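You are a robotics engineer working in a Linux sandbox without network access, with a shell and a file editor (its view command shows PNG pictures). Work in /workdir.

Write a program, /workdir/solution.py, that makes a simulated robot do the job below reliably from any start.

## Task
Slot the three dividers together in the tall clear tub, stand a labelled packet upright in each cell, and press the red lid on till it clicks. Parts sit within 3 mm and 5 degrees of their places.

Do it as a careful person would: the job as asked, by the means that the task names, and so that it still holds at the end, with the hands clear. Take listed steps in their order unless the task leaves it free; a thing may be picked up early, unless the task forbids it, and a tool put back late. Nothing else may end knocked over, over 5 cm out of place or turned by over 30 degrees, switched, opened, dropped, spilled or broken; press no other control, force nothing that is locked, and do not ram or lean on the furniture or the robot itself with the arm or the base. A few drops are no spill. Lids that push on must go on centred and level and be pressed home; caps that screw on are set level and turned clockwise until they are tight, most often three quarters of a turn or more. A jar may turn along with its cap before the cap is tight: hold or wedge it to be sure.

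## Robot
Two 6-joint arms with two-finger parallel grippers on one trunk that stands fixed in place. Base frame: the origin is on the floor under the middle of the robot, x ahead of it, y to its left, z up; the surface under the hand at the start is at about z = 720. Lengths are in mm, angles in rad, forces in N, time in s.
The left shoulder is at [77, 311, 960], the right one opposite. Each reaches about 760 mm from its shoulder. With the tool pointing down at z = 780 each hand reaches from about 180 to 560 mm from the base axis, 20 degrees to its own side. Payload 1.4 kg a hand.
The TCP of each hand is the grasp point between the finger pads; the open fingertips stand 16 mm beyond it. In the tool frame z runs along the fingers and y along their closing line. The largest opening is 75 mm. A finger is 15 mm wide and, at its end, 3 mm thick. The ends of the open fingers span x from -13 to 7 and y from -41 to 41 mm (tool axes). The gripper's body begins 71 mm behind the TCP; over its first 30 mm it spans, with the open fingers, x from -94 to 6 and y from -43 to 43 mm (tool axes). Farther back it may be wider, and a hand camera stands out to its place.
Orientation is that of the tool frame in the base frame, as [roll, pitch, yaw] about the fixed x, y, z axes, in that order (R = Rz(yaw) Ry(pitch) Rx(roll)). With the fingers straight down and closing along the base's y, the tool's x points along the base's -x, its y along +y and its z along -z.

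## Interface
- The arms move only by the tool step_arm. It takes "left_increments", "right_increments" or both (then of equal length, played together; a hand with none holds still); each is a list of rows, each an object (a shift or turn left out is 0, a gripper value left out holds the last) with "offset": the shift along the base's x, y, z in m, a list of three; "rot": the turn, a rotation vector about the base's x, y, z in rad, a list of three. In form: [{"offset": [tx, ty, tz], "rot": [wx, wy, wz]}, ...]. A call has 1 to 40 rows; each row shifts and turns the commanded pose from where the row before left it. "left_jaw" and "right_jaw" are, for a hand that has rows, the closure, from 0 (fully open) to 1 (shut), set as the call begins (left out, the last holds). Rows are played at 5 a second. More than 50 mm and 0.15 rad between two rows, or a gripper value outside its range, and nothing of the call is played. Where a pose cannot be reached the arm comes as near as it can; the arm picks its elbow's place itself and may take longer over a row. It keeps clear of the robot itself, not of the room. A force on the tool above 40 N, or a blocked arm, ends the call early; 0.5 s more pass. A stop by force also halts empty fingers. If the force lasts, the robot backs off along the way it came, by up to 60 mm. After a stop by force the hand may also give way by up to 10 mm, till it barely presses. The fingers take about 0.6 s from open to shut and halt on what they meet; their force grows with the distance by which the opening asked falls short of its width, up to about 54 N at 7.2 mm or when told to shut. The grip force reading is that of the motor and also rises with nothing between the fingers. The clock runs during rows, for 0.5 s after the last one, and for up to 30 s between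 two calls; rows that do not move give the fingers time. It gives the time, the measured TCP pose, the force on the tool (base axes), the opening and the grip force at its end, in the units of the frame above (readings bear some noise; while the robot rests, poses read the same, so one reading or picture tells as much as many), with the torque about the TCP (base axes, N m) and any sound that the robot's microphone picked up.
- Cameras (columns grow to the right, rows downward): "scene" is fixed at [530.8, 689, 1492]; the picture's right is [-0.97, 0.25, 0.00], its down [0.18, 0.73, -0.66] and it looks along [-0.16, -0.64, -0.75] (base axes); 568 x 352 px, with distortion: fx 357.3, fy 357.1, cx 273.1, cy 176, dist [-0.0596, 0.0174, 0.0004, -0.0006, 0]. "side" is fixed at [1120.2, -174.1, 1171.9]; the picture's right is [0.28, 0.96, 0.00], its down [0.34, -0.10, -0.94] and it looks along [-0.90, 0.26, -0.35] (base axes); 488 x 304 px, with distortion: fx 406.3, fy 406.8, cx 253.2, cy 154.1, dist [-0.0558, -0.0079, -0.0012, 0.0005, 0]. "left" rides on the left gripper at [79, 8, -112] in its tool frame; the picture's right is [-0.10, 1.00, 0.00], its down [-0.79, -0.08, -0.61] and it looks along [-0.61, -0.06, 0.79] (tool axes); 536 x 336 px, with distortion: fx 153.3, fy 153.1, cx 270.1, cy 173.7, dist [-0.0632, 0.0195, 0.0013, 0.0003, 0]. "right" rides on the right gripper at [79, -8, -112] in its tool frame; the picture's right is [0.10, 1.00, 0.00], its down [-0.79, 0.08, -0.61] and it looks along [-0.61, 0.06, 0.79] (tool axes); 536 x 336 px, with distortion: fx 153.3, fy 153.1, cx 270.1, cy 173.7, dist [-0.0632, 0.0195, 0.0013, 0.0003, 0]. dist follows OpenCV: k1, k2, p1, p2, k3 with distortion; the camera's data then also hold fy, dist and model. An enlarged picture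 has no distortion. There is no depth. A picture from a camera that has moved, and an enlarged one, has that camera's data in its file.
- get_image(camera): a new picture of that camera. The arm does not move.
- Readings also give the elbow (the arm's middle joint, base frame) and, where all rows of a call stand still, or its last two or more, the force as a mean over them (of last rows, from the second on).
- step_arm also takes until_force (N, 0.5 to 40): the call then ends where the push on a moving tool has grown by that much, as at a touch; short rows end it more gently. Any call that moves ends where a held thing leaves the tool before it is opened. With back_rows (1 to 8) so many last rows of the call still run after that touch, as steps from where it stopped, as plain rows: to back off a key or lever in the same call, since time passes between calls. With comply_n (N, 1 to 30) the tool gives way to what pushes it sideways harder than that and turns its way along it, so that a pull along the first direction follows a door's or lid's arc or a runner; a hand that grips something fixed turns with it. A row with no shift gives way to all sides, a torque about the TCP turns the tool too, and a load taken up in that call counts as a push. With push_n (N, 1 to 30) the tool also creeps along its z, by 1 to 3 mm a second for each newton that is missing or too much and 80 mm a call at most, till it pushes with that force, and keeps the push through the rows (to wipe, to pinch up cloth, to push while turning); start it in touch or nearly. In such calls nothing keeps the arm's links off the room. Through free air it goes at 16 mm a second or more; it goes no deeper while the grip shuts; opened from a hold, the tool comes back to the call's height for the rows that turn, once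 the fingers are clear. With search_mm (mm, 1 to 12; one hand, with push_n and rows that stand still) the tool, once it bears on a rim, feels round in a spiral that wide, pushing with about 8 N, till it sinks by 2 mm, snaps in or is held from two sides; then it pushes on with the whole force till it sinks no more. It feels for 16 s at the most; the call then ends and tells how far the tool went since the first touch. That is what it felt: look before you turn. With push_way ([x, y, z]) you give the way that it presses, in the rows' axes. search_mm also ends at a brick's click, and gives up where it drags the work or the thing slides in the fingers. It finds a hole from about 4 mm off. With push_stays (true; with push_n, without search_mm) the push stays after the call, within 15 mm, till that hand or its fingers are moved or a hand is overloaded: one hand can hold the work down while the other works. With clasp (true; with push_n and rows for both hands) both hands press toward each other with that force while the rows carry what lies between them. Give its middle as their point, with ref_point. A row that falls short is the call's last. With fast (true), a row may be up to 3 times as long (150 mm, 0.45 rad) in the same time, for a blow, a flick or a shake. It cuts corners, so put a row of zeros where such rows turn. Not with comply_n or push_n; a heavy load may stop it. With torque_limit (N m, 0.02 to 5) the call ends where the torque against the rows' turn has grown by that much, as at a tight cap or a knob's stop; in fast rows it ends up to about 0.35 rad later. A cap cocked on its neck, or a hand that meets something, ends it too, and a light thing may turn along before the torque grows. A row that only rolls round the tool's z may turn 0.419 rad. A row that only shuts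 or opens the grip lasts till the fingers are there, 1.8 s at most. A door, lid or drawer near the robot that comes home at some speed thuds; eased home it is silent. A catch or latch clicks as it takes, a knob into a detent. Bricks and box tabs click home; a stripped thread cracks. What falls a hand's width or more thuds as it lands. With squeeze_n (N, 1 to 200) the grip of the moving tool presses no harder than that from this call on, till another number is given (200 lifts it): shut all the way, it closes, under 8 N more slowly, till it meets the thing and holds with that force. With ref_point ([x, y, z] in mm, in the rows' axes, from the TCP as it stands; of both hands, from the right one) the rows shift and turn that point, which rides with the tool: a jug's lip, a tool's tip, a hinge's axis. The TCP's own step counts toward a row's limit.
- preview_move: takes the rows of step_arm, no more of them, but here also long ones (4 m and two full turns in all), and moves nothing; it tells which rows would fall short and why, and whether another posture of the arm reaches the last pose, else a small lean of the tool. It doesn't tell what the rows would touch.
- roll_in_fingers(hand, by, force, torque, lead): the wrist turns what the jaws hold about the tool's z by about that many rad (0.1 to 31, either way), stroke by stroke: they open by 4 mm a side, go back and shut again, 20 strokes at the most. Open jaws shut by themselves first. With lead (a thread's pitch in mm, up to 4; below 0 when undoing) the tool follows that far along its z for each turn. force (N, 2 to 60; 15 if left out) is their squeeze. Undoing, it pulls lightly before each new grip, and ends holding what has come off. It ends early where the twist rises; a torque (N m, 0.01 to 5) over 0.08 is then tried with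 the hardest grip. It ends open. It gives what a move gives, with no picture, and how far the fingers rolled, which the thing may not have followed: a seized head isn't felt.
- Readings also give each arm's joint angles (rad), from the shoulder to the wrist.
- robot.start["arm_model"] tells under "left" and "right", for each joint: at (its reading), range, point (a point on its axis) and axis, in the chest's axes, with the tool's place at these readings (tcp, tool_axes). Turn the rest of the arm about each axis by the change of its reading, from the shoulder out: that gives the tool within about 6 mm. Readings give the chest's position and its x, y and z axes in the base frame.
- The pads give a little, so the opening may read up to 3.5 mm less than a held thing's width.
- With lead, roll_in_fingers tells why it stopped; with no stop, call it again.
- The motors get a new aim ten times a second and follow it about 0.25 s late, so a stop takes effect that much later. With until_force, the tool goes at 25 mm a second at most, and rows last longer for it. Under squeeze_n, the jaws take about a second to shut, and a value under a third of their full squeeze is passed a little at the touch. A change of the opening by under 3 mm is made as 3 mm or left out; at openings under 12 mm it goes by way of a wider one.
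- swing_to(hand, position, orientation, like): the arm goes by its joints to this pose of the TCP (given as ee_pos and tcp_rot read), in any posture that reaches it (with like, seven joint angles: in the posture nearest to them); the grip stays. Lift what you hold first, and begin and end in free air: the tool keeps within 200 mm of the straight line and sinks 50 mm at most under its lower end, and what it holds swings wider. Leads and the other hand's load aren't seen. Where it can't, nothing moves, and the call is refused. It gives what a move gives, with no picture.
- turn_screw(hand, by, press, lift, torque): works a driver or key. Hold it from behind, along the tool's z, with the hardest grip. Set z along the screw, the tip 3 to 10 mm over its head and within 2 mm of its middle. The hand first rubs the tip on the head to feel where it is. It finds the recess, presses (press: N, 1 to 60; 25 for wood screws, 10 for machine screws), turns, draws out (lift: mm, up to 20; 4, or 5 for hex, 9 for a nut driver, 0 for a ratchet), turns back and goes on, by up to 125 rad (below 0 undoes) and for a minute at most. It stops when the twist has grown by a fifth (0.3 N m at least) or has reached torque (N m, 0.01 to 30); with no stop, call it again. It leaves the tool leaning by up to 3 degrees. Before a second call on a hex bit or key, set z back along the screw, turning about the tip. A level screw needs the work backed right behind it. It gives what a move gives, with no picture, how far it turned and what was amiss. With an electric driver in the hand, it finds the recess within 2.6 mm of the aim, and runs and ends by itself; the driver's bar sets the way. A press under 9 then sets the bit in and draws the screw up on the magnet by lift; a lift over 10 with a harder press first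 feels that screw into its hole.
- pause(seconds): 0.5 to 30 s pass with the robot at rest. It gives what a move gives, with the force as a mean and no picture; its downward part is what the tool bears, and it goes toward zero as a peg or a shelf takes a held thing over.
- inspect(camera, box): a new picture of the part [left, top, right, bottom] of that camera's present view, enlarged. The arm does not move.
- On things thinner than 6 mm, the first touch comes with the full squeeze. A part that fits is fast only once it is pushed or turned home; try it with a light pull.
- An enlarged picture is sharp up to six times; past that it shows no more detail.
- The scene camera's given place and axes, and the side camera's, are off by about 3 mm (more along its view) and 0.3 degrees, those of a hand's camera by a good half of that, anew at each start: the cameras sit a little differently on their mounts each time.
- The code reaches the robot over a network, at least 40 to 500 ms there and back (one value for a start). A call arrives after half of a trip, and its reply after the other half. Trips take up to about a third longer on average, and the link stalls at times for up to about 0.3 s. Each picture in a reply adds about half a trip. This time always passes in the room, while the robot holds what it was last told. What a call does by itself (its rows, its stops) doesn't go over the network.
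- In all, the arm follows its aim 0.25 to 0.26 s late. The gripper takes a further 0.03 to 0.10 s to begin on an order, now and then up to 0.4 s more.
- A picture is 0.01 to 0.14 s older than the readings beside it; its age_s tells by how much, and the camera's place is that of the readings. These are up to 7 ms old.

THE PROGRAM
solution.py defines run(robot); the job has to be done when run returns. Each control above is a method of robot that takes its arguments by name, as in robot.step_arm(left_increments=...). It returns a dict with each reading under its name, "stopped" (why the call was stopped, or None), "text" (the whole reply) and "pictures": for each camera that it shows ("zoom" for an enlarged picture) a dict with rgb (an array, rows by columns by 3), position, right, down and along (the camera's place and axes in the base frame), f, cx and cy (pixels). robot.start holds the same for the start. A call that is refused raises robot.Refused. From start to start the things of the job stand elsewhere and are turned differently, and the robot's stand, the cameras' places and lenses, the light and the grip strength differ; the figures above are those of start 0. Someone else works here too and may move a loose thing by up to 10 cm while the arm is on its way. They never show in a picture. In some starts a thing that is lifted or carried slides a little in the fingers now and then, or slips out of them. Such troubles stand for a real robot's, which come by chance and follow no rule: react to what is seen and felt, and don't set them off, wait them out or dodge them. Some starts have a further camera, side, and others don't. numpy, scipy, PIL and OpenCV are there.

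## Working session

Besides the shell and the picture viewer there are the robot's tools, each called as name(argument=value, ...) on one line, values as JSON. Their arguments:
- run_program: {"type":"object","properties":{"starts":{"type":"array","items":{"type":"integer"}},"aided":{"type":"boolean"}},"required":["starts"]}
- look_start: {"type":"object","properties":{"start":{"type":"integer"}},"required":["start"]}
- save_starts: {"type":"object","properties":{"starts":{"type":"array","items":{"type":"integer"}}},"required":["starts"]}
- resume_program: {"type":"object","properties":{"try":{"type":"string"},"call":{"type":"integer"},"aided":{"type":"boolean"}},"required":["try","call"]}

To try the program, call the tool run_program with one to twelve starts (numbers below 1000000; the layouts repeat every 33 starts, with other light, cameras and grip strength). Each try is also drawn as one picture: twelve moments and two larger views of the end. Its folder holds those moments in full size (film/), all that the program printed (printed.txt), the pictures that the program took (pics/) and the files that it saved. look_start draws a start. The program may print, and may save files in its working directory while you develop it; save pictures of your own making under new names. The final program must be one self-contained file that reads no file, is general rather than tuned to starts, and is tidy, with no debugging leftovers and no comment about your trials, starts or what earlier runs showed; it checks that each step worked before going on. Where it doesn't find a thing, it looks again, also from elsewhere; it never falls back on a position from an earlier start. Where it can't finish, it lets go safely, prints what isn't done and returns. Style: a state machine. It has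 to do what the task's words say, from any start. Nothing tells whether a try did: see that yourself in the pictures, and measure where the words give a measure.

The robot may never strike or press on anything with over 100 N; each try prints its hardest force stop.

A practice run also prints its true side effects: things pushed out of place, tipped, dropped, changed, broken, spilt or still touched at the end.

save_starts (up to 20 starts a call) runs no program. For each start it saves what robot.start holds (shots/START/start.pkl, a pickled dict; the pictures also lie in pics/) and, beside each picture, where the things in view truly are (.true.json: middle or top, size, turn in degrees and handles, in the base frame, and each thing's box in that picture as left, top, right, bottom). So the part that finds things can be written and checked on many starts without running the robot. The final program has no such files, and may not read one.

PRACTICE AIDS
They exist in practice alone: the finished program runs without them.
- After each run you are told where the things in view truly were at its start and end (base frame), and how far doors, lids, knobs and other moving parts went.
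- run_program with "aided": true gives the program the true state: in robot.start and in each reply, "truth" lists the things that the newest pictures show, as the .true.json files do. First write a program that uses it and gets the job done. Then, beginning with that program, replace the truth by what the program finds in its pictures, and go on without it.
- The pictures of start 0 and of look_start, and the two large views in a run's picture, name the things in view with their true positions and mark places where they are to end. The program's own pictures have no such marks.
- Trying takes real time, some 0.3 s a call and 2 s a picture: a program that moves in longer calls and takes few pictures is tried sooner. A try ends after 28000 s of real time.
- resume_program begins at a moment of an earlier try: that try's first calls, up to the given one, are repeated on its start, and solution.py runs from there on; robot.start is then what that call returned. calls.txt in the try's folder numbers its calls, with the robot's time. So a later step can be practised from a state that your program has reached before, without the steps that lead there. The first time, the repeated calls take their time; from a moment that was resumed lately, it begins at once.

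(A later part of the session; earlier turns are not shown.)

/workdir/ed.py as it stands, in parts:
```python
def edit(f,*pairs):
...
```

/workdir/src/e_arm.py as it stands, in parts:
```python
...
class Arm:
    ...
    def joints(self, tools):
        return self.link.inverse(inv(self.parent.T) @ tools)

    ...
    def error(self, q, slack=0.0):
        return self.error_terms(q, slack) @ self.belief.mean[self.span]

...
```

```bash
cd /workdir && cat src/f_world.py src/g_plan.py
```

```text
# ---------------------------------------------------------------- the things on the table

class Camera(Frame):
    """A camera, fixed in the room or riding on an arm."""

    def __init__(self, robot, name, belief, arm=None):
        self.robot, self.name, self.lens = robot, name, robot.start["pictures"][name]
        self.mount = (inv(read_pose(robot.start, name)) if arm else np.eye(4)) @ camera_pose(self.lens)
        super().__init__(belief, self.mount, (0.2, 0.2, 0.2, 1.8, 1.8, 3) if arm else (0.3, 0.3, 0.3, 3, 3, 6), arm)

    def view(self, points):
        """An enlarged picture of the points, or None if they are out of sight."""
        local, lens = apply(inv(self.T), points), self.lens
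        slopes = local[:, :2] / np.maximum(local[:, 2:], 10)
        spread = np.minimum((slopes ** 2).sum(1, keepdims=True), 1)
        pixels = slopes * (1 + lens.get("dist", [0])[0] * spread) * lens["f"] + (lens["cx"], lens["cy"])
        size = np.array(lens["rgb"].shape[1::-1])
        M = motion(self, self.T)[:2]
        margin = 3 + 2 * lens["f"] * math.sqrt(np.trace(M @ self.belief.covariance @ M.T))
        low, high = (pixels.min(0) - margin).clip(0, size), (pixels.max(0) + margin).clip(0, size)
        if (high - low).min() < 6:
            return None
        half = size * max(((high - low) / size).max(), 1 / 6) / 2
        middle = ((low + high) / 2).clip(half, size - half)
        frame = np.rint(np.r_[middle - half, middle + half]).astype(int).tolist()
        return View(self.robot.inspect(camera=self.name, box=frame)["pictures"]["zoom"], self)


class Thing(Frame):
    """A part of the job; it stands on the table, sits in another thing or is held by an arm."""

    def __init__(self, belief, shape):
        super().__init__(belief, np.eye(4), (0, 0))
        self.shape, self.found, self.seat = shape, False, None

    @property
    def form(self):
        return PINCHED_PACKET if self.shape is PACKET and isinstance(self.parent, Arm) else self.shape

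    def corners(self):
        return apply(self.T, self.shape.bulk.points)

    def seating(self):
        """The seat in which a part in the tub sits well, or None."""
        middle = shift(z=self.shape.height / 2)
        for (index, seat), half in product(enumerate(SEATS[self.shape]), HALF_TURNS):
            off = twist(inv(seat @ half @ middle) @ self.local @ middle) / PLAY[self.shape]
            if norm(off[:3]) < DEG and norm(off[3:]) < 1:
                return index
        return None

    def stand(self, T):
        lean = 0.8 if self.shape in (PACKET, LID) else 0.2
        self.put(T, doubt((lean, lean, 3, 4, 4, lean)))

    def unsettle(self, scale):
        """Allows for a nudge, or a slide in the fingers, since the thing was last seen."""
        if isinstance(self.parent, Arm):
            give = 0.5 if self.shape in (PACKET, TUB) else 0.05
            self.loosen(doubt(scale * np.array([give, 2, give, 2, 0.05, 2]), inv(self.local)[:3, 3]))
        elif self.parent:
            self.loosen(doubt(scale * np.array([0.2, 0.05, 0.1, 0.3, 0.2, 0.05])))
        else:
            self.loosen(doubt(scale * np.array([0, 0, 1.5, 2, 2, 0])))


Ghost = namedtuple("Ghost", "form T")
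BENCH = [(230, 650, y, y + 315) for y in (-480, -165, 150)]
SEEN, CLEARLY_SEEN = 0.4, 0.55


class World:
    """The arms, cameras and things, and the looking that keeps the belief about them true."""

    def __init__(self, robot):
        self.belief = belief = Belief()
        self.arms = []
        self.arms += [Arm(robot, side, belief, self.arms) for side in ("right", "left")]
        self.cameras = [Camera(robot, "scene", belief)] + [Camera(robot, a.side, belief, a) for a in self.arms]
        self.tub, self.rest, self.lid = (Thing(belief, shape) for shape in (TUB, REST, LID))
        self.dividers = [Thing(belief, shape) for shape, _ in RACKED]
        self.packets = [Thing(belief, PACKET) for _ in SEATS[PACKET]]
        self.parts = [*self.dividers, *self.packets, self.lid]
        self.base, self.area = Frame(belief, np.eye(4), (0, 0)), None
        for divider, (_, slot) in zip(self.dividers, RACKED):
            divider.put(slot, doubt((0.5, 0.05, 0.2, 0.5, 0.3, 0.05)), self.rest)

    def others(self, *things):
        return [t for t in (self.tub, self.rest, *self.parts) if t.found and t not in things]

    def inside(self, holder):
        return [part for part in self.parts if part.parent is holder]

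    def loose(self, shape):
        return [part for part in self.parts if part.shape is shape and part.seat is None]

    def free_seats(self, shape):
        return sorted(set(range(len(SEATS[shape]))) - {part.seat for part in self.parts if part.shape is shape})

    def mark_area(self):
        """Notes where things may be put down: between those of the job, short of the far side's clutter."""
        corners = np.concatenate([t.corners().clip(None, 490 if t.shape is PACKET else np.inf) for t in self.others()])
        self.area = Solid([(x + a, y + b, z) for x, y, _ in corners
                           for a, b, z in product((-10, 10), (-10, 10), (0, TABLE + RIM))])

    def spots(self, step):
        (x0, y0, _), (x1, y1, _) = self.area.points.min(0), self.area.points.max(0)
        return product(np.arange(x0, x1, step), np.arange(y0, y1, step), [TABLE])

    def obstacles(self, *ignored):
        chest = apply(shift(50, 0, 800), walls(250, 870, 65))
        return np.concatenate([chest[chest[:, 0] > 100]] + [apply(t.T, t.shape.skin) for t in self.others(*ignored)])

    def sightings(self, views, things):
        result = []
        for view in views:
            robot = [(gripper(round(arm.gap))[:-2], arm) for arm in self.arms]
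            robot += [(arm.limbs(), self.base) for arm in self.arms if arm is not view.camera.parent]
            result += [Sighting(view, thing, robot + [(t.shape.opaque, t) for t in self.others(thing)])
                       for thing in things]
        return result

    def look(self, things, cameras=None, enough=SEEN):
        """Measures the things anew; returns those that are not where they were believed to be."""
        points = np.concatenate([thing.corners() for thing in things])
        views = [view for view in (camera.view(points) for camera in cameras or self.cameras) if view]
        movable = dict.fromkeys(things + [t.parent for t in things if isinstance(t.parent, Thing)])
        before = self.belief.save()

        def attempt(doubted):
            self.belief.restore(before)
            for thing in movable:
                thing.unsettle(4 if any(thing in (t, t.parent) for t in doubted) else 1)
            prior, sightings = self.belief.save(), self.sightings(views, things)
            match(self.belief, sightings)
            return merit(sightings) - 5 * len(doubted), sightings, prior, self.belief.mean - prior[0]

        def below(share):
            return [t for t in things if support([s for s in best[1] if s.thing is t]) < share]

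        best = attempt([])
        doubted = [t for t in below(CLEARLY_SEEN) if t.seat is None]
        if doubted:
            best = max(best, attempt(doubted), key=lambda result: result[0])
        missing, (_, sightings, prior, change) = below(enough), best
        self.belief.restore(prior)
        fit(self.belief, [s for s in sightings if s.thing not in missing and support([s]) > 0.3], change, (2, 1.5, 1.2))
        return missing

    def sweep(self, thing, region, cameras):
        """Upright poses in the region (x from, to, y from, to) where the thing's outline shows: score, x, y, yaw."""
        x_range, y_range = np.reshape(region, (2, 2))
        corners = np.array(list(product(x_range + (-40, 40), y_range + (-40, 40), (TABLE, TABLE + RIM))))
        views = [view for view in (camera.view(corners) for camera in cameras) if view]
        grid = np.array(list(product(range(-50, 51, 5), range(-50, 51, 5), [0])))
        steps = [(grid @ view.camera.T[:3, :3]).T[..., None].astype(np.float32) for view in views]
        shape = rest_shape([(d.shape, d.local) for d in self.inside(thing)]) if thing is self.rest else thing.shape
        found = []
        for x, y, yaw in product(np.arange(*x_range, 105) + 52, np.arange(*y_range, 105) + 52,
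                                 np.arange(0, math.pi, min(0.2, 14 / shape.length))):
            total = np.zeros(len(grid))
            for view, step in zip(views, steps):
                sighting = Sighting(view, Ghost(shape, upright(x, y, TABLE, yaw)))
                if shape is not TUB:
                    sighting.cull()
                place, _, run, normal = sighting.outline(120)
                across, down, depth = step + place.T[:, None].astype(np.float32)
                columns, rows = view.centre[0] + view.f * across / depth, view.centre[1] + view.f * down / depth
                total += view.score(shape, columns, rows, run, normal, 2) / (worth(run).sum() + 2)
            found += [(total[k], x + grid[k, 0], y + grid[k, 1], yaw) for k in np.argsort(-total)[:12]]
        return found

    def seek(self, things, regions, cameras=None):
        """Searches the regions for lost things of one shape; tells whether all were found."""
        things, cameras = list(things), cameras or self.cameras
        found = np.array([row for region in regions for row in self.sweep(things[0], region, cameras)])
        for other in self.others():
            if not other.parent:
                found = found[other.shape.bulk.gap(apply(inv(other.T), found[:, 1:] * (1, 1, 0) + (0, 0, TABLE + 10))) > 8]
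        for score, x, y, yaw in distinct(found[np.argsort(-found[:, 0])], (0, 1, 1, 0), 25, len(things) + 3):
            if not things or score < 0.05 * len(cameras):
                break
            thing = things[0]
            thing.stand(upright(x, y, TABLE, yaw))
            group = [thing] + self.inside(thing)
            shown = group[1:] if thing is self.rest else group[:1]
            for member in group:
                member.found = True
            if len(self.look(shown, cameras)) < len(shown):
                things.pop(0)
            else:
                for member in group:
                    member.found = False
        return not things


# ---------------------------------------------------------------- which hand takes what, and how

class Handling:
    """The ways to hold a shape: tool poses in its frame with their costs, the opening and the squeeze."""

    def __init__(self, pinches, width, opening, squeeze, leans=(0,)):
        tilts = np.arange(-20, 51, 5)
        self.grasps = np.array([at @ turn(y=-tilt * DEG) @ DOWN for at, _ in pinches for tilt in tilts])
        self.costs = np.array([cost + ((tilt - 12) / 25) ** 2 + (max(0, tilt - 30) / 12) ** 2
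                               for _, cost in pinches for tilt in tilts])
        self.width, self.opening, self.squeeze, self.leans = width, opening, squeeze, leans


HANDLING = {
    SHORT: Handling([(shift(x, 0, 60), abs(x) / 25) for x in (0, -8, -35)], 3, 16, 50),
    LONG: Handling([(shift(x, 0, 60), (x / 50) ** 2) for x in (-46, -38, -30, -24, 18, 24, 30)], 3, 16, 50),
    PACKET: Handling([(shift(x, 0, 88), (x / 14) ** 2) for x in (0, -14)], 3, 24, 12, (0, -7, 7, -14, 14)),
    LID: Handling([(shift(x, 0, 33), (x / 14) ** 2) for x in (0, -16)], 14, 40, 40),
    TUB: Handling([(upright(0, y, 98, 0), 0) for y in (-58.5, 58.5)]
                  + [(upright(71.5, 0, 98, yaw), 0.5) for yaw in (-math.pi / 2, math.pi / 2)], 3, 22, 50)}
PRESSING = Handling([(upright(0, 0, 27, k * math.pi / 4), abs(k) / 2) for k in (0, -1, 1)], 0, 56, 0)
CARRY, NARROW = TABLE + RIM + 10, 9
REGRASP, RESTAND = 6.0, 9.0

Plan = namedtuple("Plan", "cost thing arm approach grasp parent target")


def strain(arm, tools):
    """The cost of tool poses: it rises toward the arm's limits and is infinite beyond them."""
    q = arm.joints(tools) - arm.error(arm.q)
    room = np.minimum(q - arm.link.low, arm.link.high - q).min(-1) - 0.06
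    return np.where(room > 0, 2 * (1 - room / 0.25).clip(0) ** 2, np.inf)


def crowding(tools, opening, points):
    """The cost of tool poses (n, 4, 4) for how near the hand comes to the points and the table."""
    solids, costs = gripper(opening), []
    corners = np.concatenate([solid.points for solid in solids])
    for T in tools:
        near = apply(inv(T), points)
        near = near[(np.abs(near) < (115, 60, 210)).all(1)]
        room = min([solid.gap(near).min(initial=99) for solid in solids] + [apply(T, corners)[:, 2].min() - TABLE])
        costs.append(2 * max(0, 1 - (room - 2) / 7) ** 2 if room > 2 else np.inf)
    return np.array(costs)


def reach_costs(arm, poses, grasps):
    """Costs (..., half turn, grasp) of holding a thing at poses (..., 4, 4) and straight above them."""
    poses = poses[..., None, None, :, :]
    raised = poses.copy()
    raised[..., 2, 3] = np.maximum(poses[..., 2, 3] + 20, CARRY)
    holds = HALF_TURNS[:, None] @ grasps
    eased = strain(arm, arm.link.leaned(raised @ holds, raised[..., :3, 3], MOST_EASE))
    return np.maximum(strain(arm, poses @ holds), np.minimum(strain(arm, raised @ holds), eased + 2))


def hold_costs(arm, T, grasps, opening, points):
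    """Like reach_costs for one pose, with the obstacles counted."""
    costs = reach_costs(arm, T, grasps)
    able = np.isfinite(costs)
    costs[able] += crowding((T @ HALF_TURNS[:, None] @ grasps)[able], opening, points)
    return costs


def opening_for(thing):
    way = HANDLING[thing.shape]
    return way.width + NARROW if thing.parent and thing.T[2, 3] < TABLE + 10 else way.opening


def pick_options(arm, thing, points):
    """For each grasp: the cost of taking the thing so, the tool's approach and its hold, in the thing's frame."""
    way, top = HANDLING[thing.shape], shift(z=thing.shape.height - 8)
    leaning = np.array([top @ turn(x=lean * DEG) @ inv(top) @ way.grasps for lean in way.leans])
    costs = np.array([hold_costs(arm, thing.T, grasps, opening_for(thing), points) + abs(lean) / 3
                      for grasps, lean in zip(leaning, way.leans)])
    each = np.arange(len(way.grasps))
    lean, half = np.divmod(costs.reshape(-1, len(each)).argmin(0), 2)
    return costs[lean, half, each] + way.costs, HALF_TURNS[half] @ leaning[lean, each], HALF_TURNS[half] @ way.grasps


@lru_cache(None)
def seat_crowding(shape, index):
    """Crowding (half turn, grasp) of a seat by the tub and the short divider."""
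    way = HANDLING[shape]
    points = np.r_[TUB.skin, apply(SEATS[SHORT][0], SHORT.skin)] if shape is LONG else TUB.skin
    tools = shift(z=TABLE) @ SEATS[shape][index] @ HALF_TURNS[:, None] @ way.grasps
    return crowding(tools.reshape(-1, 4, 4), way.width, points + (0, 0, TABLE)).reshape(2, -1)


def seat_costs(arms, tubs, shape, index):
    """Costs (tub pose, arm, grasp) of holding a part in a seat."""
    return np.stack([(reach_costs(arm, tubs @ SEATS[shape][index], HANDLING[shape].grasps)
                      + seat_crowding(shape, index)).min(1) for arm in arms], 1)


def pairings(world, tubs, shape):
    """Costs (tub pose, free seat, loose part) of seating the parts in one go, and of doing it as best may be."""
    take = np.array([[pick_options(arm, part, world.obstacles(part, world.tub))[0] for arm in world.arms]
                     for part in world.loose(shape)])
    put = np.stack([seat_costs(world.arms, tubs, shape, index) for index in world.free_seats(shape)], 1)
    direct = (put[:, :, None] + take).min((3, 4))
    twice = (put + HANDLING[shape].costs).min((2, 3))[:, :, None] + take.min((1, 2)) + REGRASP
    return direct, np.minimum(direct, twice if shape in (PACKET, LID) else 100).clip(None, 100)


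def free_places(world, thing, spots, room, under=None):
    """Upright poses at the spots (x, y, z), in the working area or on a thing under them, with that much room."""
    shape, span = thing.shape, np.linspace(-0.5, 0.5, 9)
    poses = np.array([upright(*spot, k * math.pi / 12) for spot in spots for k in range(12)])
    foot = np.array(list(product(span * shape.length, span * shape.width, [5])))
    points = foot @ poses[:, :3, :3].transpose(0, 2, 1) + poses[:, None, :3, 3]
    free = world.area.gap(points).max(1) < (40 if under else 0)
    for other in world.others(thing, under, *world.inside(thing)):
        free[free] = other.shape.bulk.gap(apply(inv(other.T), points[free])).min(1) > room
    return poses[free]


def best_plan(world, thing, parent, targets, extras=0.0):
    """The cheapest way to bring the thing to one of the targets (poses on parent, with extra costs), or None."""
    best, way, points = None, HANDLING[thing.shape], world.obstacles(thing)
    for arm in world.arms:
        take, approaches, holds = pick_options(arm, thing, points)
        for target, extra in zip(targets, np.broadcast_to(extras, len(targets))):
            costs = take + hold_costs(arm, parent.T @ target if parent else target, holds, way.width, points) + extra
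            half, k = np.unravel_index(costs.argmin(), costs.shape)
            if costs[half, k] < (best.cost if best else np.inf):
                best = Plan(costs[half, k], thing, arm, approaches[k], holds[k], parent, target @ HALF_TURNS[half])
    return best


def plan_restanding(world):
    """A move of the tub, where that makes the rest of the job much easier."""
    tubs = np.concatenate([[world.tub.T], free_places(world, world.tub, world.spots(15), 10)])
    tubs = tubs[norm(tubs[:, :3, 3] - tubs[0, :3, 3]) < 200]
    totals = norm(tubs[:, :3, 3] - tubs[0, :3, 3]) / 100
    for shape in filter(world.loose, SEATS):
        totals += [costs[linear_sum_assignment(costs)].sum() for costs in pairings(world, tubs, shape)[1]]
    better = [k for k in np.argsort(totals)[:40] if totals[k] + RESTAND < totals[0]]
    return best_plan(world, world.tub, None, tubs[better], totals[better])


def plan_staging(world, part, indices):
    """A move to a place on the table from where a new grip can bring the part to one of the seats."""
    way, places = HANDLING[part.shape], free_places(world, part, world.spots(25), 25)
    if part.shape is LID:
        on_rest = apply(world.rest.T, list(product((-20, 0, 20), (-15, 0, 15), [REST_TOP])))
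        places = np.concatenate([places, free_places(world, part, on_rest, 15, world.rest)])
    put = np.min([seat_costs(world.arms, world.tub.T[None], part.shape, index)[0] for index in indices], 0)
    onward = np.min([(reach_costs(arm, places, way.grasps).min(1) + costs + way.costs).min(1)
                     for arm, costs in zip(world.arms, put)], 0)
    take = [pick_options(arm, part, world.obstacles(part))[0] for arm in world.arms]
    there = np.min([(reach_costs(arm, places, way.grasps).min(1) + costs).min(1)
                    for arm, costs in zip(world.arms, take)], 0)
    likely = np.argsort(there + onward)[:12]
    return best_plan(world, part, None, places[likely], onward[likely])


def plan_seating(world, shape):
    """The next move for the parts of a shape, from the best sharing of the seats among them."""
    (direct,), (costs,) = pairings(world, world.tub.T[None], shape)
    for i, k in sorted(zip(*linear_sum_assignment(costs)), key=lambda pair: costs[pair]):
        part, index = world.loose(shape)[k], world.free_seats(shape)[i]
        plans = [best_plan(world, part, world.tub, [SEATS[shape][index]])]
        if shape in (PACKET, LID) and (direct[i, k] > costs[i, k] or not plans[0]):
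            plans.insert(0, plan_staging(world, part, [index]))
        if any(plans):
            return next(filter(None, plans))
    return None


def plan_pressing(world):
    """The hand, astride the lid's handle, that can press on the lid with the shortest lever, or None."""
    lid, way = world.lid, PRESSING
    costs = np.array([hold_costs(arm, lid.T, way.grasps, way.opening, world.obstacles(lid, *world.inside(world.tub)))
                      + way.costs + norm(lid.T[:2, 3] - arm.link.base[:2]) / 50 for arm in world.arms])
    side, half, k = np.unravel_index(costs.argmin(), costs.shape)
    grasp = HALF_TURNS[half] @ way.grasps[k]
    plan = Plan(costs.min(), lid, world.arms[side], grasp, grasp, world.tub, SEATS[LID][0])
    return plan if np.isfinite(plan.cost) else None
```

```bash
cd /workdir && cat src/h_job.py
```

```text
# ---------------------------------------------------------------- the job

# The heights over its place at which a thing halts on its way down, and how nearly it is aimed there (0: not at all).
HALTS = {SHORT: {106: 2, 84: 1, 64: 0, -3: 0}, LONG: {106: 2, 84: 1, 64: 0, 52: 0, -3: 0},
         PACKET: {105: 2, 74: 1.5, 52: 0, 2: 1}, LID: {20: 2, 13: 1, -3: 0}}
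PLAIN_HALTS = {25: 1.5, -3: 0}
EMPTY = 0.8


class GiveUp(Exception):
    """The job cannot be finished."""


class TubMoved(Exception):
    """The tub is not where it was."""


class Job:
    """The state machine: each state is a method that returns the next state."""

    def __init__(self, robot):
        self.world = World(robot)
        self.plan = self.origin = self.failure = None
        self.tries, self.weighed = Counter(), False

    def attempt(self, verb, thing, most):
        self.tries[verb, thing] += 1
        if self.tries[verb, thing] > most:
            raise GiveUp(f"could not {verb} the {thing.shape.name}")

    def clicked(self):
        return any(word in arm.sounds for arm in self.world.arms for word in ("snap", "click"))

    # ---- moving

    def held(self, arm):
        return next((thing for thing in self.world.others() if thing.parent is arm), None)

    def load(self, arm):
        """The corners of what the arm holds, foot first, or its fingertips, in the tool frame."""
        thing = self.held(arm)
        return apply(thing.local, sorted(thing.shape.bulk.points, key=lambda corner: corner[2])) if thing else TIPS

    def foot(self, arm):
        return self.load(arm)[:4]

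    def floor(self, arm):
        """The height at which the arm's load clears everything on the table."""
        return CARRY + (0 if self.held(arm) else 35 if self.world.lid.parent else 10)

    def raised(self, arm, tool):
        return shift(z=max(0, self.floor(arm) - apply(tool, self.load(arm))[:, 2].min())) @ tool

    def rise(self, arm):
        if (self.raised(arm, arm.T) - arm.T)[2, 3] > 3:
            arm.slide(self.raised(arm, arm.T), self.foot(arm))

    def go(self, arm, tool):
        self.rise(arm)
        arm.travel(arm.eased(self.raised(arm, tool), self.foot(arm)), self.load(arm), self.floor(arm))

    def park(self, but=None):
        """Takes the arms out of the way, to where their cameras overlook the bench, and lets them go slack."""
        for arm in self.world.arms:
            if arm is not but and norm((arm.T - arm.post)[:3, 3]) + 100 * norm(twist(inv(arm.T) @ arm.post)[:3]) > 60:
                self.go(arm, arm.post)
                arm.play([arm.q])
                if arm.gap < 70 and not self.held(arm):
                    arm.jaws(75)

    def peer(self, arm, target, swerve=0.0, roll=0.0):
        """Points the hand at a place from above."""
        out = target - arm.link.base
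        bearing = math.atan2(out[1], out[0]) + swerve
        at = apply(upright(*arm.link.base[:2], TABLE + 220, bearing), (np.clip(norm(out[:2]) - 50, 270, 440), 0, 0))
        lean = np.cross((0, 0, -1), target - at) / norm(target - at)
        tool = pose(rot(lean * min(1, 0.6 / norm(lean))), at) @ turn(z=bearing + roll) @ DOWN
        if arm.room(self.raised(arm, tool)).min() > 0.03:
            self.park(but=arm)
            self.go(arm, tool)

    def goal(self, height=0.0):
        """The tool pose that holds the thing that high over its place."""
        _, thing, _, _, _, parent, target = self.plan
        return shift(z=height) @ (parent.T @ target if parent else target) @ inv(thing.local)

    def miss(self, height):
        return self.plan.arm.miss(self.goal(max(height, 0)), self.foot(self.plan.arm))

    def in_reach(self):
        arm = self.plan.arm
        over = arm.eased(self.raised(arm, self.goal()), self.foot(arm))
        return arm.room(np.array([over, self.goal()])).min() > -0.03

    def lower(self, height):
        """Lets the thing down to that height over its place; tells whether nothing held it up."""
        arm = self.plan.arm
        for beyond in 0, 5:
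            if self.miss(height)[1] > 4:
                arm.slide(self.goal(height - beyond), self.foot(arm), 6, 24)
        if self.miss(height)[1] > 5:
            self.watch()
        return self.miss(height)[1] <= 5

    def align(self, height, within):
        """Aims the thing at its place by sight, from that height; tells whether it is all the way down there."""
        arm = self.plan.arm
        for _ in range(4):
            if within:
                arm.settle(self.goal(height), self.foot(arm), within, 4 if height > 15 else 2.5)
            seen = self.watch() or height < 10
            if seen and (self.miss(height)[0] < 1.6 * within or not within):
                break
        return seen and self.miss(height)[1] < 6

    def turn_back(self):
        self.plan = self.plan._replace(parent=self.origin[0], target=self.origin[1])

    # ---- looking

    def find(self, things, near=None):
        """Searches near a place, then the whole bench, then each part of it from close by."""
        world = self.world
        nearby = [] if near is None else [(near[0] - 157, near[0] + 157, near[1] - 157, near[1] + 157)]
        for thing in things:
            for member in [thing] + world.inside(thing):
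                member.found = False
        if nearby and world.seek(things, nearby):
            return
        self.park()
        if world.seek(things, BENCH):
            return
        for region in nearby + BENCH:
            middle = np.r_[np.reshape(region, (2, 2)).mean(1), TABLE]
            self.peer(min(world.arms, key=lambda arm: norm(arm.link.base - middle)), middle)
            if world.seek(things, [region]):
                return
        raise GiveUp(f"could not find the {things[0].shape.name}")

    def stayed(self, thing):
        """Measures a thing anew, searching if need be; tells whether it is still where the plan has it."""
        before = thing.corners()
        if self.world.look([thing]):
            self.find([thing.parent or thing], before.mean(0))
            return False
        return norm(thing.corners() - before).max() < 10

    def watch(self):
        """Measures the held thing, and the tub if it goes there; tells whether the thing was seen."""
        world, (_, thing, arm, _, _, parent, _) = self.world, self.plan
        if arm.gap < EMPTY:
            raise Stopped
        missing = world.look([thing, parent] if parent is world.tub else [thing])
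        if parent in missing:
            raise TubMoved
        return not missing

    # ---- states

    def survey(self):
        """Finds the things of the job."""
        world = self.world
        self.park()
        scene, kinds = world.cameras[0], ([world.rest], [world.lid], world.packets, [world.tub])
        for things in kinds[:3]:
            world.seek(things, BENCH, [scene])
        for camera in world.cameras[1:] if world.others() else ():
            world.look(world.others(world.rest), [scene, camera])
        for things in kinds:
            if not all(thing.found for thing in things):
                self.find([thing for thing in things if not thing.found])
        world.mark_area()
        return self.calibrate

    def calibrate(self):
        """Learns each arm's errors by looking at the tub from several postures."""
        world = self.world
        for arm, camera in zip(world.arms, world.cameras[1:]):
            for swerve, roll in (0, 0), (0.25, 1.2), (-0.25, 0), (0.1, -1.2):
                self.peer(arm, apply(world.tub.T, (0, 0, 50)), swerve, roll)
                if world.tub in world.look([world.tub, *world.dividers], [world.cameras[0], camera]):
                    self.find([world.tub], world.tub.T[:3, 3])
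        return self.choose

    def choose(self):
        """Plans the next move: the parts in their order, after moving the tub if its cells are hard to reach."""
        world = self.world
        shape = next(filter(world.loose, SEATS), None)
        if not shape:
            return self.finish if self.clicked() else self.press
        self.plan = (not self.weighed and plan_restanding(world)) or plan_seating(world, shape) or plan_restanding(world)
        if not self.plan:
            raise GiveUp(f"could not reach to put the {shape.name} in its place")
        return self.approach

    def approach(self):
        """Brings the open hand just over the thing, looking on the way."""
        _, thing, arm, approach, *_ = self.plan
        self.attempt("pick up", thing, 9)
        self.park(but=arm)
        arm.jaws(opening_for(thing))
        self.go(arm, thing.T @ approach)
        if not self.stayed(thing):
            return self.choose
        arm.slide(shift(z=30) @ thing.T @ approach)
        return self.grip if self.stayed(thing) else self.choose

    def grip(self):
        """Closes the fingers on the thing; the opening tells whether they have it."""
        _, thing, arm, approach, grasp, *_ = self.plan
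        way = HANDLING[thing.shape]
        arm.settle(shift(z=30) @ thing.T @ approach, TIPS, 1.5, 6)
        arm.slide(thing.T @ approach, stride=4)
        if arm.miss(thing.T @ approach, TIPS)[1] > 10:
            return self.withdraw
        arm.settle(thing.T @ approach, TIPS, 1.3, 2.5)
        grasp = shift(*((inv(thing.T) @ arm.T - grasp)[:3, 3] * (1, 0, 1))) @ grasp
        arm.jaws(0, way.squeeze)
        if not EMPTY < arm.gap < way.width + 4:
            return self.withdraw
        self.origin, self.weighed = (thing.parent, thing.local), True
        thing.put(inv(grasp), doubt((0.4, 1, 0.4, 1, 0.3, 1), grasp[:3, 3]), arm)
        for each in self.world.arms:
            each.sounds = ""
        return self.lift

    def lift(self):
        """Takes the thing straight up, and sees how it sits in the fingers."""
        self.rise(self.plan.arm)
        if self.plan.arm.gap < EMPTY:
            return self.retrieve
        self.world.look([self.plan.thing])
        return self.carry

    def carry(self):
        """Brings the thing over its place, or back if that is out of reach as it is held now."""
        self.attempt("seat", self.plan.thing, 12)
        if not self.in_reach():
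            self.turn_back()
        self.go(self.plan.arm, self.goal())
        self.watch()
        return self.insert if self.miss(0)[0] < 15 else self.carry

    def insert(self):
        """Lets the thing down by stages; where it catches, it is lifted for another try."""
        halts = HALTS[self.plan.thing.shape] if self.plan.parent is self.world.tub else PLAIN_HALTS
        for height, within in halts.items():
            if not (self.lower(height) and self.align(height, within)):
                return self.lift
        return self.release

    def release(self):
        """Hands the thing over to what it stands on."""
        _, thing, _, _, _, parent, target = self.plan
        local = inv(parent.T) @ thing.T if parent else thing.T
        level = upright(*local[:2, 3], target[2, 3], yaw_of(local))
        if not parent:
            thing.stand(level)
        elif thing.shape is LID:
            thing.put(local, doubt((2, 3)), parent)
        elif thing.shape is PACKET:
            thing.put(level, doubt((1.5, 1, 1.5, 1.5, 1.5, 0.5)), parent)
        else:
            thing.put(target, doubt((0.3, 0.4)), parent)
        return self.withdraw

    def withdraw(self):
        """Opens the fingers and draws them straight up."""
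        _, thing, arm, *_ = self.plan
        arm.jaws(min(75, max(arm.gap, opening_for(thing))))
        self.rise(arm)
        arm.jaws(75)
        return self.finish if self.failure else self.check

    def check(self):
        """Looks whether the thing sits in a seat; if not, it is still loose and is taken up again."""
        world, thing = self.world, self.plan.thing
        missing = world.look([thing, world.tub] if thing.parent is world.tub else [thing])
        if thing.parent in missing:
            raise TubMoved
        if missing:
            return self.retrieve
        thing.seat = thing.seating() if thing.parent is world.tub else None
        return self.choose

    def retrieve(self):
        """Finds a thing that got away, from other viewpoints: where it was bound or came from, else anywhere."""
        world, (_, thing, arm, _, _, parent, target) = self.world, self.plan
        self.attempt("keep track of", thing, 4)
        last, places = thing.T[:3, 3], [(parent, target)]
        places.append(self.origin if self.held(arm) else (thing.parent, thing.local))
        thing.found, thing.seat = False, None
        self.rise(arm)
        arm.jaws(75)
        for holder, local in places:
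            thing.put(local, doubt((2, 2.5)), holder)
            for roll in 0, 1.2, -1.2:
                self.peer(arm, thing.corners().mean(0), 0, roll)
                if not world.look([thing], enough=CLEARLY_SEEN):
                    thing.found, thing.seat = True, thing.seating() if holder is world.tub else None
                    return self.choose
        if thing in world.dividers:
            raise GiveUp(f"lost the {thing.shape.name}")
        self.find([thing], last)
        return self.choose

    def follow_tub(self):
        """Draws the hand clear and finds where the tub has gone."""
        world = self.world
        self.attempt("keep track of", world.tub, 8)
        self.rise(self.plan.arm)
        if world.look([world.tub], enough=CLEARLY_SEEN):
            self.find([world.tub], world.tub.T[:3, 3])
            self.park(but=self.plan.arm)
        return self.lift if self.held(self.plan.arm) else self.check

    def recover(self):
        """After a move that ended early: goes on from what is in the hand."""
        self.attempt("move freely at", self.world.tub, 12)
        if not self.plan:
            return self.survey
        return self.lift if self.held(self.plan.arm) else self.withdraw

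    def press(self):
        """Pushes the lid down on both sides of its handle, harder each time, till it clicks."""
        world, lid = self.world, self.world.lid
        self.attempt("press home", lid, 4)
        self.plan = plan_pressing(world)
        if not self.plan:
            raise GiveUp("could not reach to press the lid")
        arm, grasp = self.plan.arm, self.plan.grasp
        self.park(but=arm)
        arm.jaws(PRESSING.opening)
        self.go(arm, lid.T @ grasp)
        if not self.stayed(lid):
            return self.check
        arm.slide(shift(z=28) @ lid.T @ grasp)
        arm.settle(shift(z=28) @ lid.T @ grasp, TIPS, 2.0)
        arm.slide(lid.T @ grasp, stride=6)
        for force in 20, 27, 32:
            if not self.clicked():
                arm.bear_down(force)
        return self.withdraw

    def abandon(self):
        """Sets what is still held down where it came from."""
        if not (self.plan and self.held(self.plan.arm)):
            return self.finish
        self.turn_back()
        self.park(but=self.plan.arm)
        self.go(self.plan.arm, self.goal())
        if self.lower(25) and self.align(25, 1.5):
            self.lower(-3)
        return self.release

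    def finish(self):
        """Takes the hands clear."""
        self.park()
        return None

    def report(self):
        left = Counter(part.shape.name for part in self.world.parts if part.seat is None)
        undone = [f"{name} not in place ({count})" for name, count in left.items()]
        undone += [] if self.clicked() else ["lid not clicked home"]
        print(f"Not finished: {self.failure}. Still open: {', '.join(undone)}." if undone else
              "Done: three dividers and six packets are in the tub, and the lid has clicked home.")


def run(robot):
    job = Job(robot)
    state = job.survey
    endings = iter([job.abandon, job.abandon, job.finish, None])
    while state:
        try:
            state = state()
        except (Stopped, TubMoved, GiveUp, robot.Refused) as trouble:
            if job.failure or not isinstance(trouble, (Stopped, TubMoved)):
                job.failure, state = job.failure or str(trouble), next(endings)
            else:
                state = job.recover if isinstance(trouble, Stopped) else job.follow_tub
    job.report()
```

```bash
cd /workdir && cat build.sh dev/dbg.py dev/hook.py dev/state.py t3.py summ.py ed.py
```

```text
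#!/bin/bash
cd /workdir
if [ "$1" = final ]; then cat src/*.py > solution.py; else cat src/*.py dev/dbg.py dev/hook.py $1 > solution.py; fi
python3 -c "import ast;ast.parse(open('solution.py').read())" && wc -l solution.py
import pickle,sys,time,glob
np.set_printoptions(precision=2,suppress=True,linewidth=200)
U=np.repeat([DEG,1],3)
def tile(ims,n,sc=1):
    h=max(i.shape[0] for i in ims);w=max(i.shape[1] for i in ims)
    ims=[np.pad(i,((0,h-i.shape[0]),(0,w-i.shape[1]),(0,0))) for i in ims]
    while len(ims)%n: ims.append(ims[0]*0)
    o=np.vstack([np.hstack(ims[i:i+n]) for i in range(0,len(ims),n)])
    return cv2.resize(o,None,fx=sc,fy=sc,interpolation=cv2.INTER_AREA if sc<1 else cv2.INTER_CUBIC) if sc!=1 else o
def draw(sightings,sc=1.0,gain=1.3,text='',view=None):
    im=cv2.resize(np.clip((view or sightings[0].view).rgb[...,::-1]*gain,0,255).astype(np.uint8),None,fx=sc,fy=sc,interpolation=cv2.INTER_CUBIC)
    for s in sightings:
        o=s.outline();_,px,run,n=[p[s.view.inside(o[1])] for p in o];_,off,w=s.measure(1.2)
        for p,r,o,ww in zip(px,run,off,w):
            l=min(1,np.linalg.norm(r)/4)
            a,b=[tuple(np.rint(((p+k*r+.5)*sc-.5)*16).astype(int).tolist()) for k in(-.3,.3)]
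            cv2.line(im,a,b,(0,255,0) if ww/l>.3 else (255,0,255),1,cv2.LINE_AA,4)
    cv2.putText(im,text+' '+' '.join('%.2f'%support([s]) for s in sightings),(3,14),0,.45,(0,255,255))
    return im
# ======== development hooks (not part of the final program)
import os,traceback
NAMES={'packet':'yellow label packet','lid':'red tub lid','short divider':'short divider','long divider':'long divider','tub':'tall clear tub','divider rest':'divider rest'}
class Dev: log=[];truth={};n=0;last=[];job=None;t0=time.time();moves=[];save=True;dir='.'
class Proxy:
    def __init__(s,r): s.r=r;s.start=r.start;s.Refused=r.Refused;Dev.log.append(('start',{},r.start))
    def __getattr__(s,name):
        def f(**k):
            r=getattr(s.r,name)(**k);rr=dict(r)
            if r.get('pictures'): rr['pictures']={c:dict(p,rgb=cv2.imencode('.png',np.asarray(p['rgb']))[1]) for c,p in r['pictures'].items()} if Dev.save else None
            Dev.log.append((name,k,rr))
            for t in r.get('truth') or []: Dev.truth[(t['name'],tuple(t['centre']))]=t
            if r.get('stopped'): print('   STOPPED',len(Dev.log)-1,r['stopped'])
            if name!='inspect':
                for l in r['text'].split('\n'):
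                    if not l.startswith(('left','right','chest','clock')): print('   TEXT',len(Dev.log)-1,l)
            return r
        return f
def versus(t):
    c=apply(t.T,(0,0,t.shape.height/2));T=[u for u in Dev.truth.values() if u['name']==NAMES[t.shape.name]]
    if not T: return ''
    u=min(T,key=lambda u:norm(c-u['centre']))
    return 'err %s yaw %.1f tilt %.1f/%s'%((c-u['centre']).round(1),wrap(yaw_of(t.T)-u.get('yaw',0)*DEG,math.pi)/DEG,tilt_of(t.T)/DEG,u.get('tilt'))
_sight=World.sightings
def sight(self,views,things):
    Dev.last=views;return _sight(self,views,things)
World.sightings=sight
_look=World.look
def look(self,things,*a,**k):
    Dev.truth={};t0=time.process_time();r=_look(self,things,*a,**k);Dev.n+=1;dt=time.process_time()-t0
    S=_sight(self,Dev.last,things)
    for s in S: s.cull();s.measure(1.2)
    print('  look %d c%d %.1fs'%(Dev.n,len(Dev.log)-1,dt),' | '.join('%s%s %.2f (%s) %s'%('MISSING '*(t in r),t.shape.name[:6].strip(),support([s for s in S if s.thing is t]),' '.join('%s%.2f/%d'%(s.view.camera.name[0],support([s]),s.length) for s in S if s.thing is t),versus(t)) for t in things))
    p=Dev.job.plan
    if p and p.thing in things and p.thing.parent and p.thing.parent is not self.rest: print('       misfit',(twist(inv(p.parent.T@p.target if p.parent else p.target)@p.thing.T)/U).round(1),'gap',p.arm.gap,'F',p.arm.reply[p.arm.side+'_wrist_force'],'slid',(twist(inv(p.grasp)@inv(p.thing.local))/U).round(1) if p.thing.parent is p.arm else '')
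    if Dev.last: cv2.imwrite(Dev.dir+'/look%03d.jpg'%Dev.n,tile([draw([s for s in S if s.view is v],text='%d %s'%(Dev.n,v.camera.name)) for v in Dev.last],3),[1,88])
    return r
World.look=look
_play=Arm.play
def play(self,aims,*a,**k):
    q0=self.q;r=_play(self,aims,*a,**k);Dev.moves.append((self.side,q0,np.array(aims),self.q,self.reply[self.side+'_wrist_force'],self.reply[self.side+'_ft_torque'],len(Dev.log)-1));return r
Arm.play=play
_settle=Arm.settle
def settle(self,tool,points,*a,**k):
    n=len(Dev.log);m=self.miss(tool,points);r=_settle(self,tool,points,*a,**k);print('       settle %.1f %.1f -> %.1f %.1f in %d'%(*m,*self.miss(tool,points),len(Dev.log)-n));return r
Arm.settle=settle
_lower=Job.lower
def lower(self,h):
    n=len(Dev.moves);r=_lower(self,h);print('       lower %d: %.1f %.1f in %d%s'%(h,*self.miss(h),len(Dev.moves)-n,'' if r else ' BLOCKED'));return r
Job.lower=lower
import io
Dev.states=[];Dev.resume=None
def named(): return {k:v for k,v in globals().items() if isinstance(v,Shape) or (isinstance(v,type) and v.__module__==Job.__module__)}
def freeze(job):
    ids={id(v):k for k,v in named().items()};ids[id(job.world.arms[0].robot)]='robot'
    for c in job.world.cameras: ids[id(c.lens)]='lens '+c.name
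    b=io.BytesIO();p=type('P',(pickle.Pickler,),{'persistent_id':lambda s,o:ids.get(id(o))})(b);p.dump(job.__dict__);return b.getvalue()
def thaw(data,robot,start):
    N=dict(named(),robot=robot,**{'lens '+c:p for c,p in start['pictures'].items()})
    return type('P',(pickle.Unpickler,),{'persistent_load':lambda s,k:N[k]})(io.BytesIO(data)).load()
def resume(folder,call,state=None):
    start,states=pickle.load(open('/workdir/runs/%s/states.pkl'%folder,'rb'));_,name,n,data=[s for s in states if s[0]==call][0]
    def init(self,robot): self.__dict__=thaw(data,robot,start);Dev.log[:]=[('start',{},start)]+[None]*call;Dev.n=n;Dev.job=self
    Job.__init__=init;Job.survey=lambda self:getattr(self,state or name)
def traced(name):
    f=getattr(Job,name)
    def g(self,*a,**k):
        Dev.job=self;p=self.plan
        print(name.upper(),'c%d %.0fs'%(len(Dev.log)-1,time.time()-Dev.t0),*(('%s %s cost %.1f at %s grasp %s tilt %.0f to %s'%(p.thing.shape.name,p.arm.side,p.cost,p.thing.T[:2,3].round(),p.grasp[:3,3].round(),180-tilt_of(p.grasp)/DEG,p.target[:3,3].round()),) if name=='approach' else ()))
        if Dev.save: Dev.states.append((len(Dev.log)-1,name,Dev.n,freeze(self)))
        return f(self,*a,**k)
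    setattr(Job,name,g)
for name in list(vars(Job))[list(vars(Job)).index('survey'):]:
    if callable(getattr(Job,name,None)) and not name.startswith('_'): traced(name)
_run=run
_print=print
Dev.out=None
def print(*a,**k):
    t=' '.join(map(str,a))
    if not Dev.save: return _print(t)
    Dev.out=Dev.out or open('full.txt','w');Dev.out.write(t+'\n');Dev.out.flush()
    if not t.startswith((' ','CHOOSE','APPROACH','GRIP','LIFT','CARRY','INSERT','RELEASE','CHECK','WITHDRAW','REPORT','SURVEY','CALIB','FINISH')) or 'heard' in t: _print(t[-900:])
def run(robot):
    cv2.setNumThreads(1)
    try: _run(Proxy(robot))
    except Exception: print(traceback.format_exc())
    finally:
        if Dev.save: pickle.dump(Dev.log,open('log.pkl','wb'));pickle.dump(Dev.moves,open('moves.pkl','wb'));pickle.dump((Dev.log[0][2],Dev.states),open('states.pkl','wb'))
    print('END c%d %.0fs'%(len(Dev.log)-1,time.time()-Dev.t0))
_distinct=distinct
def distinct(rows,scale,apart,count):
    r=_distinct(rows,scale,apart,count)
    if apart==25: print('  candidates',' '.join('%.2f(%d,%d)'%tuple(x[:3]) for x in r))
    return r
exec(open('/workdir/dev/replay.py').read().split("if __name__")[0])
def job_at(folder,call):
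    start,states=pickle.load(open('/workdir/runs/%s/states.pkl'%folder,'rb'));_,name,n,data=[s for s in states if s[0]==call][0]
    j=Job.__new__(Job);j.__dict__=thaw(data,None,start);return j
import os;os.environ['OMP_NUM_THREADS']=os.environ['OPENBLAS_NUM_THREADS']='1'
exec(open('dev/env.py').read())
from lay import things
def world_at(st,seed=None):
    class R: start=pickle.load(open('shots/%d/start.pkl'%st,'rb'))
    j=Job(R);w=j.world;k=0
    for t in things(st):
        T=upright(*t['centre'][:2],t['foot_top_z'][0],t.get('yaw',0)*DEG) if 'foot_top_z' in t else None
        if t['name']=='tall clear tub': w.tub.stand(T)
        if t['name']=='red tub lid': w.lid.stand(T)
        if t['name']=='short divider': w.rest.stand(T@shift(z=-14))
        if t['name']=='yellow label packet': w.packets[k].stand(T);k+=1
    for t in (w.tub,w.rest,*w.parts): t.found=True
    if seed is not None:
        n=w.arms[1].span.stop;w.belief.mean[:n]+=np.random.default_rng(seed*100+st).multivariate_normal(np.zeros(n),w.belief.covariance[:n,:n])
    w.mark_area();return j
if __name__=='__main__':
  for st in range(33):
    j=world_at(st,int(sys.argv[1]));w=j.world;o='%2d'%st;t0=time.time()
    try:
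        for n in range(20):
            if j.choose()!=j.approach: break
            j.weighed=True;p=j.plan;o+=' %s%s%s%.0f'%('' if p.parent else '*',p.thing.shape.name[:2].title(),p.arm.side[0],p.cost)
            p.thing.put(p.target,doubt((0,0)),p.parent)
            if p.parent: p.thing.seat=int(np.argmin([norm((s-p.target)[:3,3]) for s in SEATS[p.thing.shape]]))
    except GiveUp as e: o+=' FAIL '+str(e)
    print(o,'%.1fs'%(time.time()-t0),flush=True)
import sys,re,glob,numpy as np
for d in sorted(sum([glob.glob('runs/%s*'%a if '_' not in a else 'runs/'+a) for a in sys.argv[1:]],[])):
    t=open(d+'/full.txt').read();o=''
    for blk in re.split(r'\n(?=APPROACH)',t)[1:]:
        m=re.match(r'APPROACH c(\d+) \d+s (\w+).*? (left|right) cost ([\d.]+).* to \[(.*)\]',blk)
        sl=[np.array(x.split(),float) for x in re.findall(r'slid \[(.*?)\]',blk)]
        mf=re.findall(r'misfit \[(.*?)\]',blk.split('PRESS')[0]);mf=np.array(mf[-1].split(),float) if mf else np.zeros(6)
        o+=' %s%s@%s'%(m[2][:2].title(),m[3][0],m[1])+(':%.1f'%np.hypot(*mf[3:5]) if 'CHECK' in blk else ':--')
        if sl and (np.abs(np.array(sl)).max(0)>[4,3,3,4.5,2,5]).any(): o+='S%d/%d'%(np.abs(np.array(sl))[:,:3].max(),np.abs(np.array(sl))[:,3:].max())
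        for k,c,n in('MISSING','M',0),('INSERT','I',1),('BLOCKED','B',0),('RETRIEVE','R',0),('STOPPED','!',0),('candidates','F',0):
            if blk.count(k)>n: o+=c+str(blk.count(k))
    s=np.array(re.findall(r'settle \S+ \S+ -> (\S+) \S+ in (\d)',t),float)
    print(d[5:],o,'| settle',int(s[:,1].sum()) if len(s) else '',int((s[:,1]==5).sum()) if len(s) else '',re.findall(r'Done|Not finished.*|Traceback',t))
def edit(f,*pairs):
    s=open('/workdir/'+f).read()
    for p in pairs:
        if len(p)==2:
            assert p[0] in s,('missing',f,p[0]);s=s.replace(*p)
        else:
            a=s.index(p[0]);b=s.index(p[1],a) if p[1] else len(s);s=s[:a]+p[2]+s[b:]
    open('/workdir/'+f,'w').write(s)
```

```bash
cd /workdir && python3 - <<'E'
from ed import edit
edit('src/g_plan.py',("""    q = arm.joints(tools) - arm.error(arm.q)
    room = np.minimum(q - arm.link.low, arm.link.high - q).min(-1) - 0.06
""","""    room = arm.room(tools).min(-1) - 0.06
"""))
E
./build.sh; cat dev/env.py | head -20; (python3 t3.py 1 > t3_1.txt &  python3 t3.py 2 > t3_2.txt; wait); cat t3_1.txt; grep FAIL t3_2.txt
```

```text
1674 solution.py
import glob
for f in sorted(glob.glob('/workdir/src/*.py'))+['/workdir/dev/dbg.py']: exec(compile(open(f).read(),f,'exec'))
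 0 Shl3 Lol1 Lol1 Par0 Par0 Par1 Par1 Par1 Par3 Lil1 4.6s
 1 Shr0 Lor0 Lor0 Par0 Par0 Par0 Par0 Par0 Par0 Lir1 5.0s
 2 Shr0 Lor0 Lol1 Par0 Par0 Par0 Par0 Par1 Par2 Lil1 5.0s
 3 Shr0 Lor0 Lor0 Par0 Par0 Par0 Par0 Par1 Par1 Lil0 4.8s
 4 Shr3 Lor1 Lol2 Par0 Par0 Par0 Par0 Par1 Par1 Lil4 4.5s
 5 Shl0 Lol0 Lol0 Par0 Par0 Pal0 Par0 Par3 Par5 Lil0 3.3s
 6 *Tur11 Shr0 Lor0 Lor0 Par0 Par0 Par1 Par1 Par1 Par2 Lil4 3.9s
 7 Shr0 Lor0 Lor0 Par0 Par0 Par0 Par0 Par0 Par0 Lil2 4.4s
 8 *Tur9 Shr0 Lor0 Lor1 Par0 Par0 Par0 Par0 Par1 Par3 Lil1 6.2s
 9 *Tur9 Shr0 Lor0 Lor0 Par0 Par0 Par2 Par1 Par1 Par3 Lil2 4.6s
10 Shl0 Lol0 Lol0 Par0 Pal0 Par0 Pal0 Par1 Par4 Lil0 5.3s
11 Shl0 Lor1 Lol1 Par0 Par0 Par0 Par1 Par1 Par1 Lil3 5.5s
12 *Tur19 Shl1 Lol1 Lol2 Par1 Pal1 Par1 Pal2 Par3 Par3 Lil1 4.1s
13 Shl3 Lol2 Lor3 Par0 Par0 Par0 Par0 Par2 Par3 Lil2 4.3s
14 Shr1 Lor1 Lor1 Par0 Par0 Par1 Par1 Par3 Par3 *Lil3 Lir1 4.0s
15 Shl1 Lol1 Lor1 Par0 Par0 Par0 Par0 Par1 Par1 Lil1 5.0s
16 Shr0 Lor0 Lor0 Par0 Par0 Par0 Par2 Par4 Pal7 *Lil0 Lir0 4.5s
17 *Tur10 Shr0 Lor0 Lor1 Par0 Par0 Par1 Par1 Par1 Par2 Lil2 4.4s
18 Shl1 Lor1 Lor2 Par0 Par0 Par0 Par0 Par0 Par1 Lil4 4.4s
19 *Tur12 Shr0 Lor0 Lor0 Par0 Par0 Par0 Par0 Par1 Par3 *Lil0 Lir0 3.9s
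20 Shl1 Lol0 Lol1 Par0 Par0 Par0 Par0 Par1 Par3 Lil0 5.5s
21 Shl0 Lol0 Lor0 Par0 Par0 Par0 Par0 Par0 Par0 Lil0 4.2s
22 Shl0 Lol0 Lol0 Par0 Par0 Par0 Par0 Par0 Par3 Lil0 5.1s
23 Shr0 Lor0 Lor0 Par0 Par0 Par0 Par2 Par3 Par5 *Lil5 Lir4 3.8s
24 Shl0 Lol0 Lol1 Par0 Par0 Par0 Par0 Par1 Pal2 Lil0 4.7s
25 Shl0 Lol0 Lol1 Par1 Pal0 Par1 Par3 Pal5 Par6 Lil0 3.4s
26 *Tur12 Shr3 Lol1 Lol1 Par1 Par0 Par0 Par0 Par1 Par3 Lil1 4.2s
27 *Tur15 Shr0 Lor0 Lor0 Par0 Par0 Par0 Par1 Par1 Par4 *Lil0 Lir0 4.5s
28 *Tur4 Shl0 Lol0 Lol0 Par0 Par0 Par0 Pal1 Par0 Par1 Lil0 5.4s
29 Shr0 Lor0 Lor0 Par0 Par0 Par0 Par0 Par1 Par1 Lir3 4.0s
30 *Tur139 Shl4 Lor3 FAIL could not reach to put the long divider in its place 2.1s
31 *Tur17 Shl1 Lol0 Lol1 Par0 Par0 Par0 Par0 Par1 Pal10 Lil0 5.8s
32 Shr0 Lor0 Lor0 Par0 Par0 Par0 Par0 Par0 Par1 Lil2 4.1s
30 *Tur145 Shl4 Lor4 FAIL could not reach to put the long divider in its place 2.0s
```

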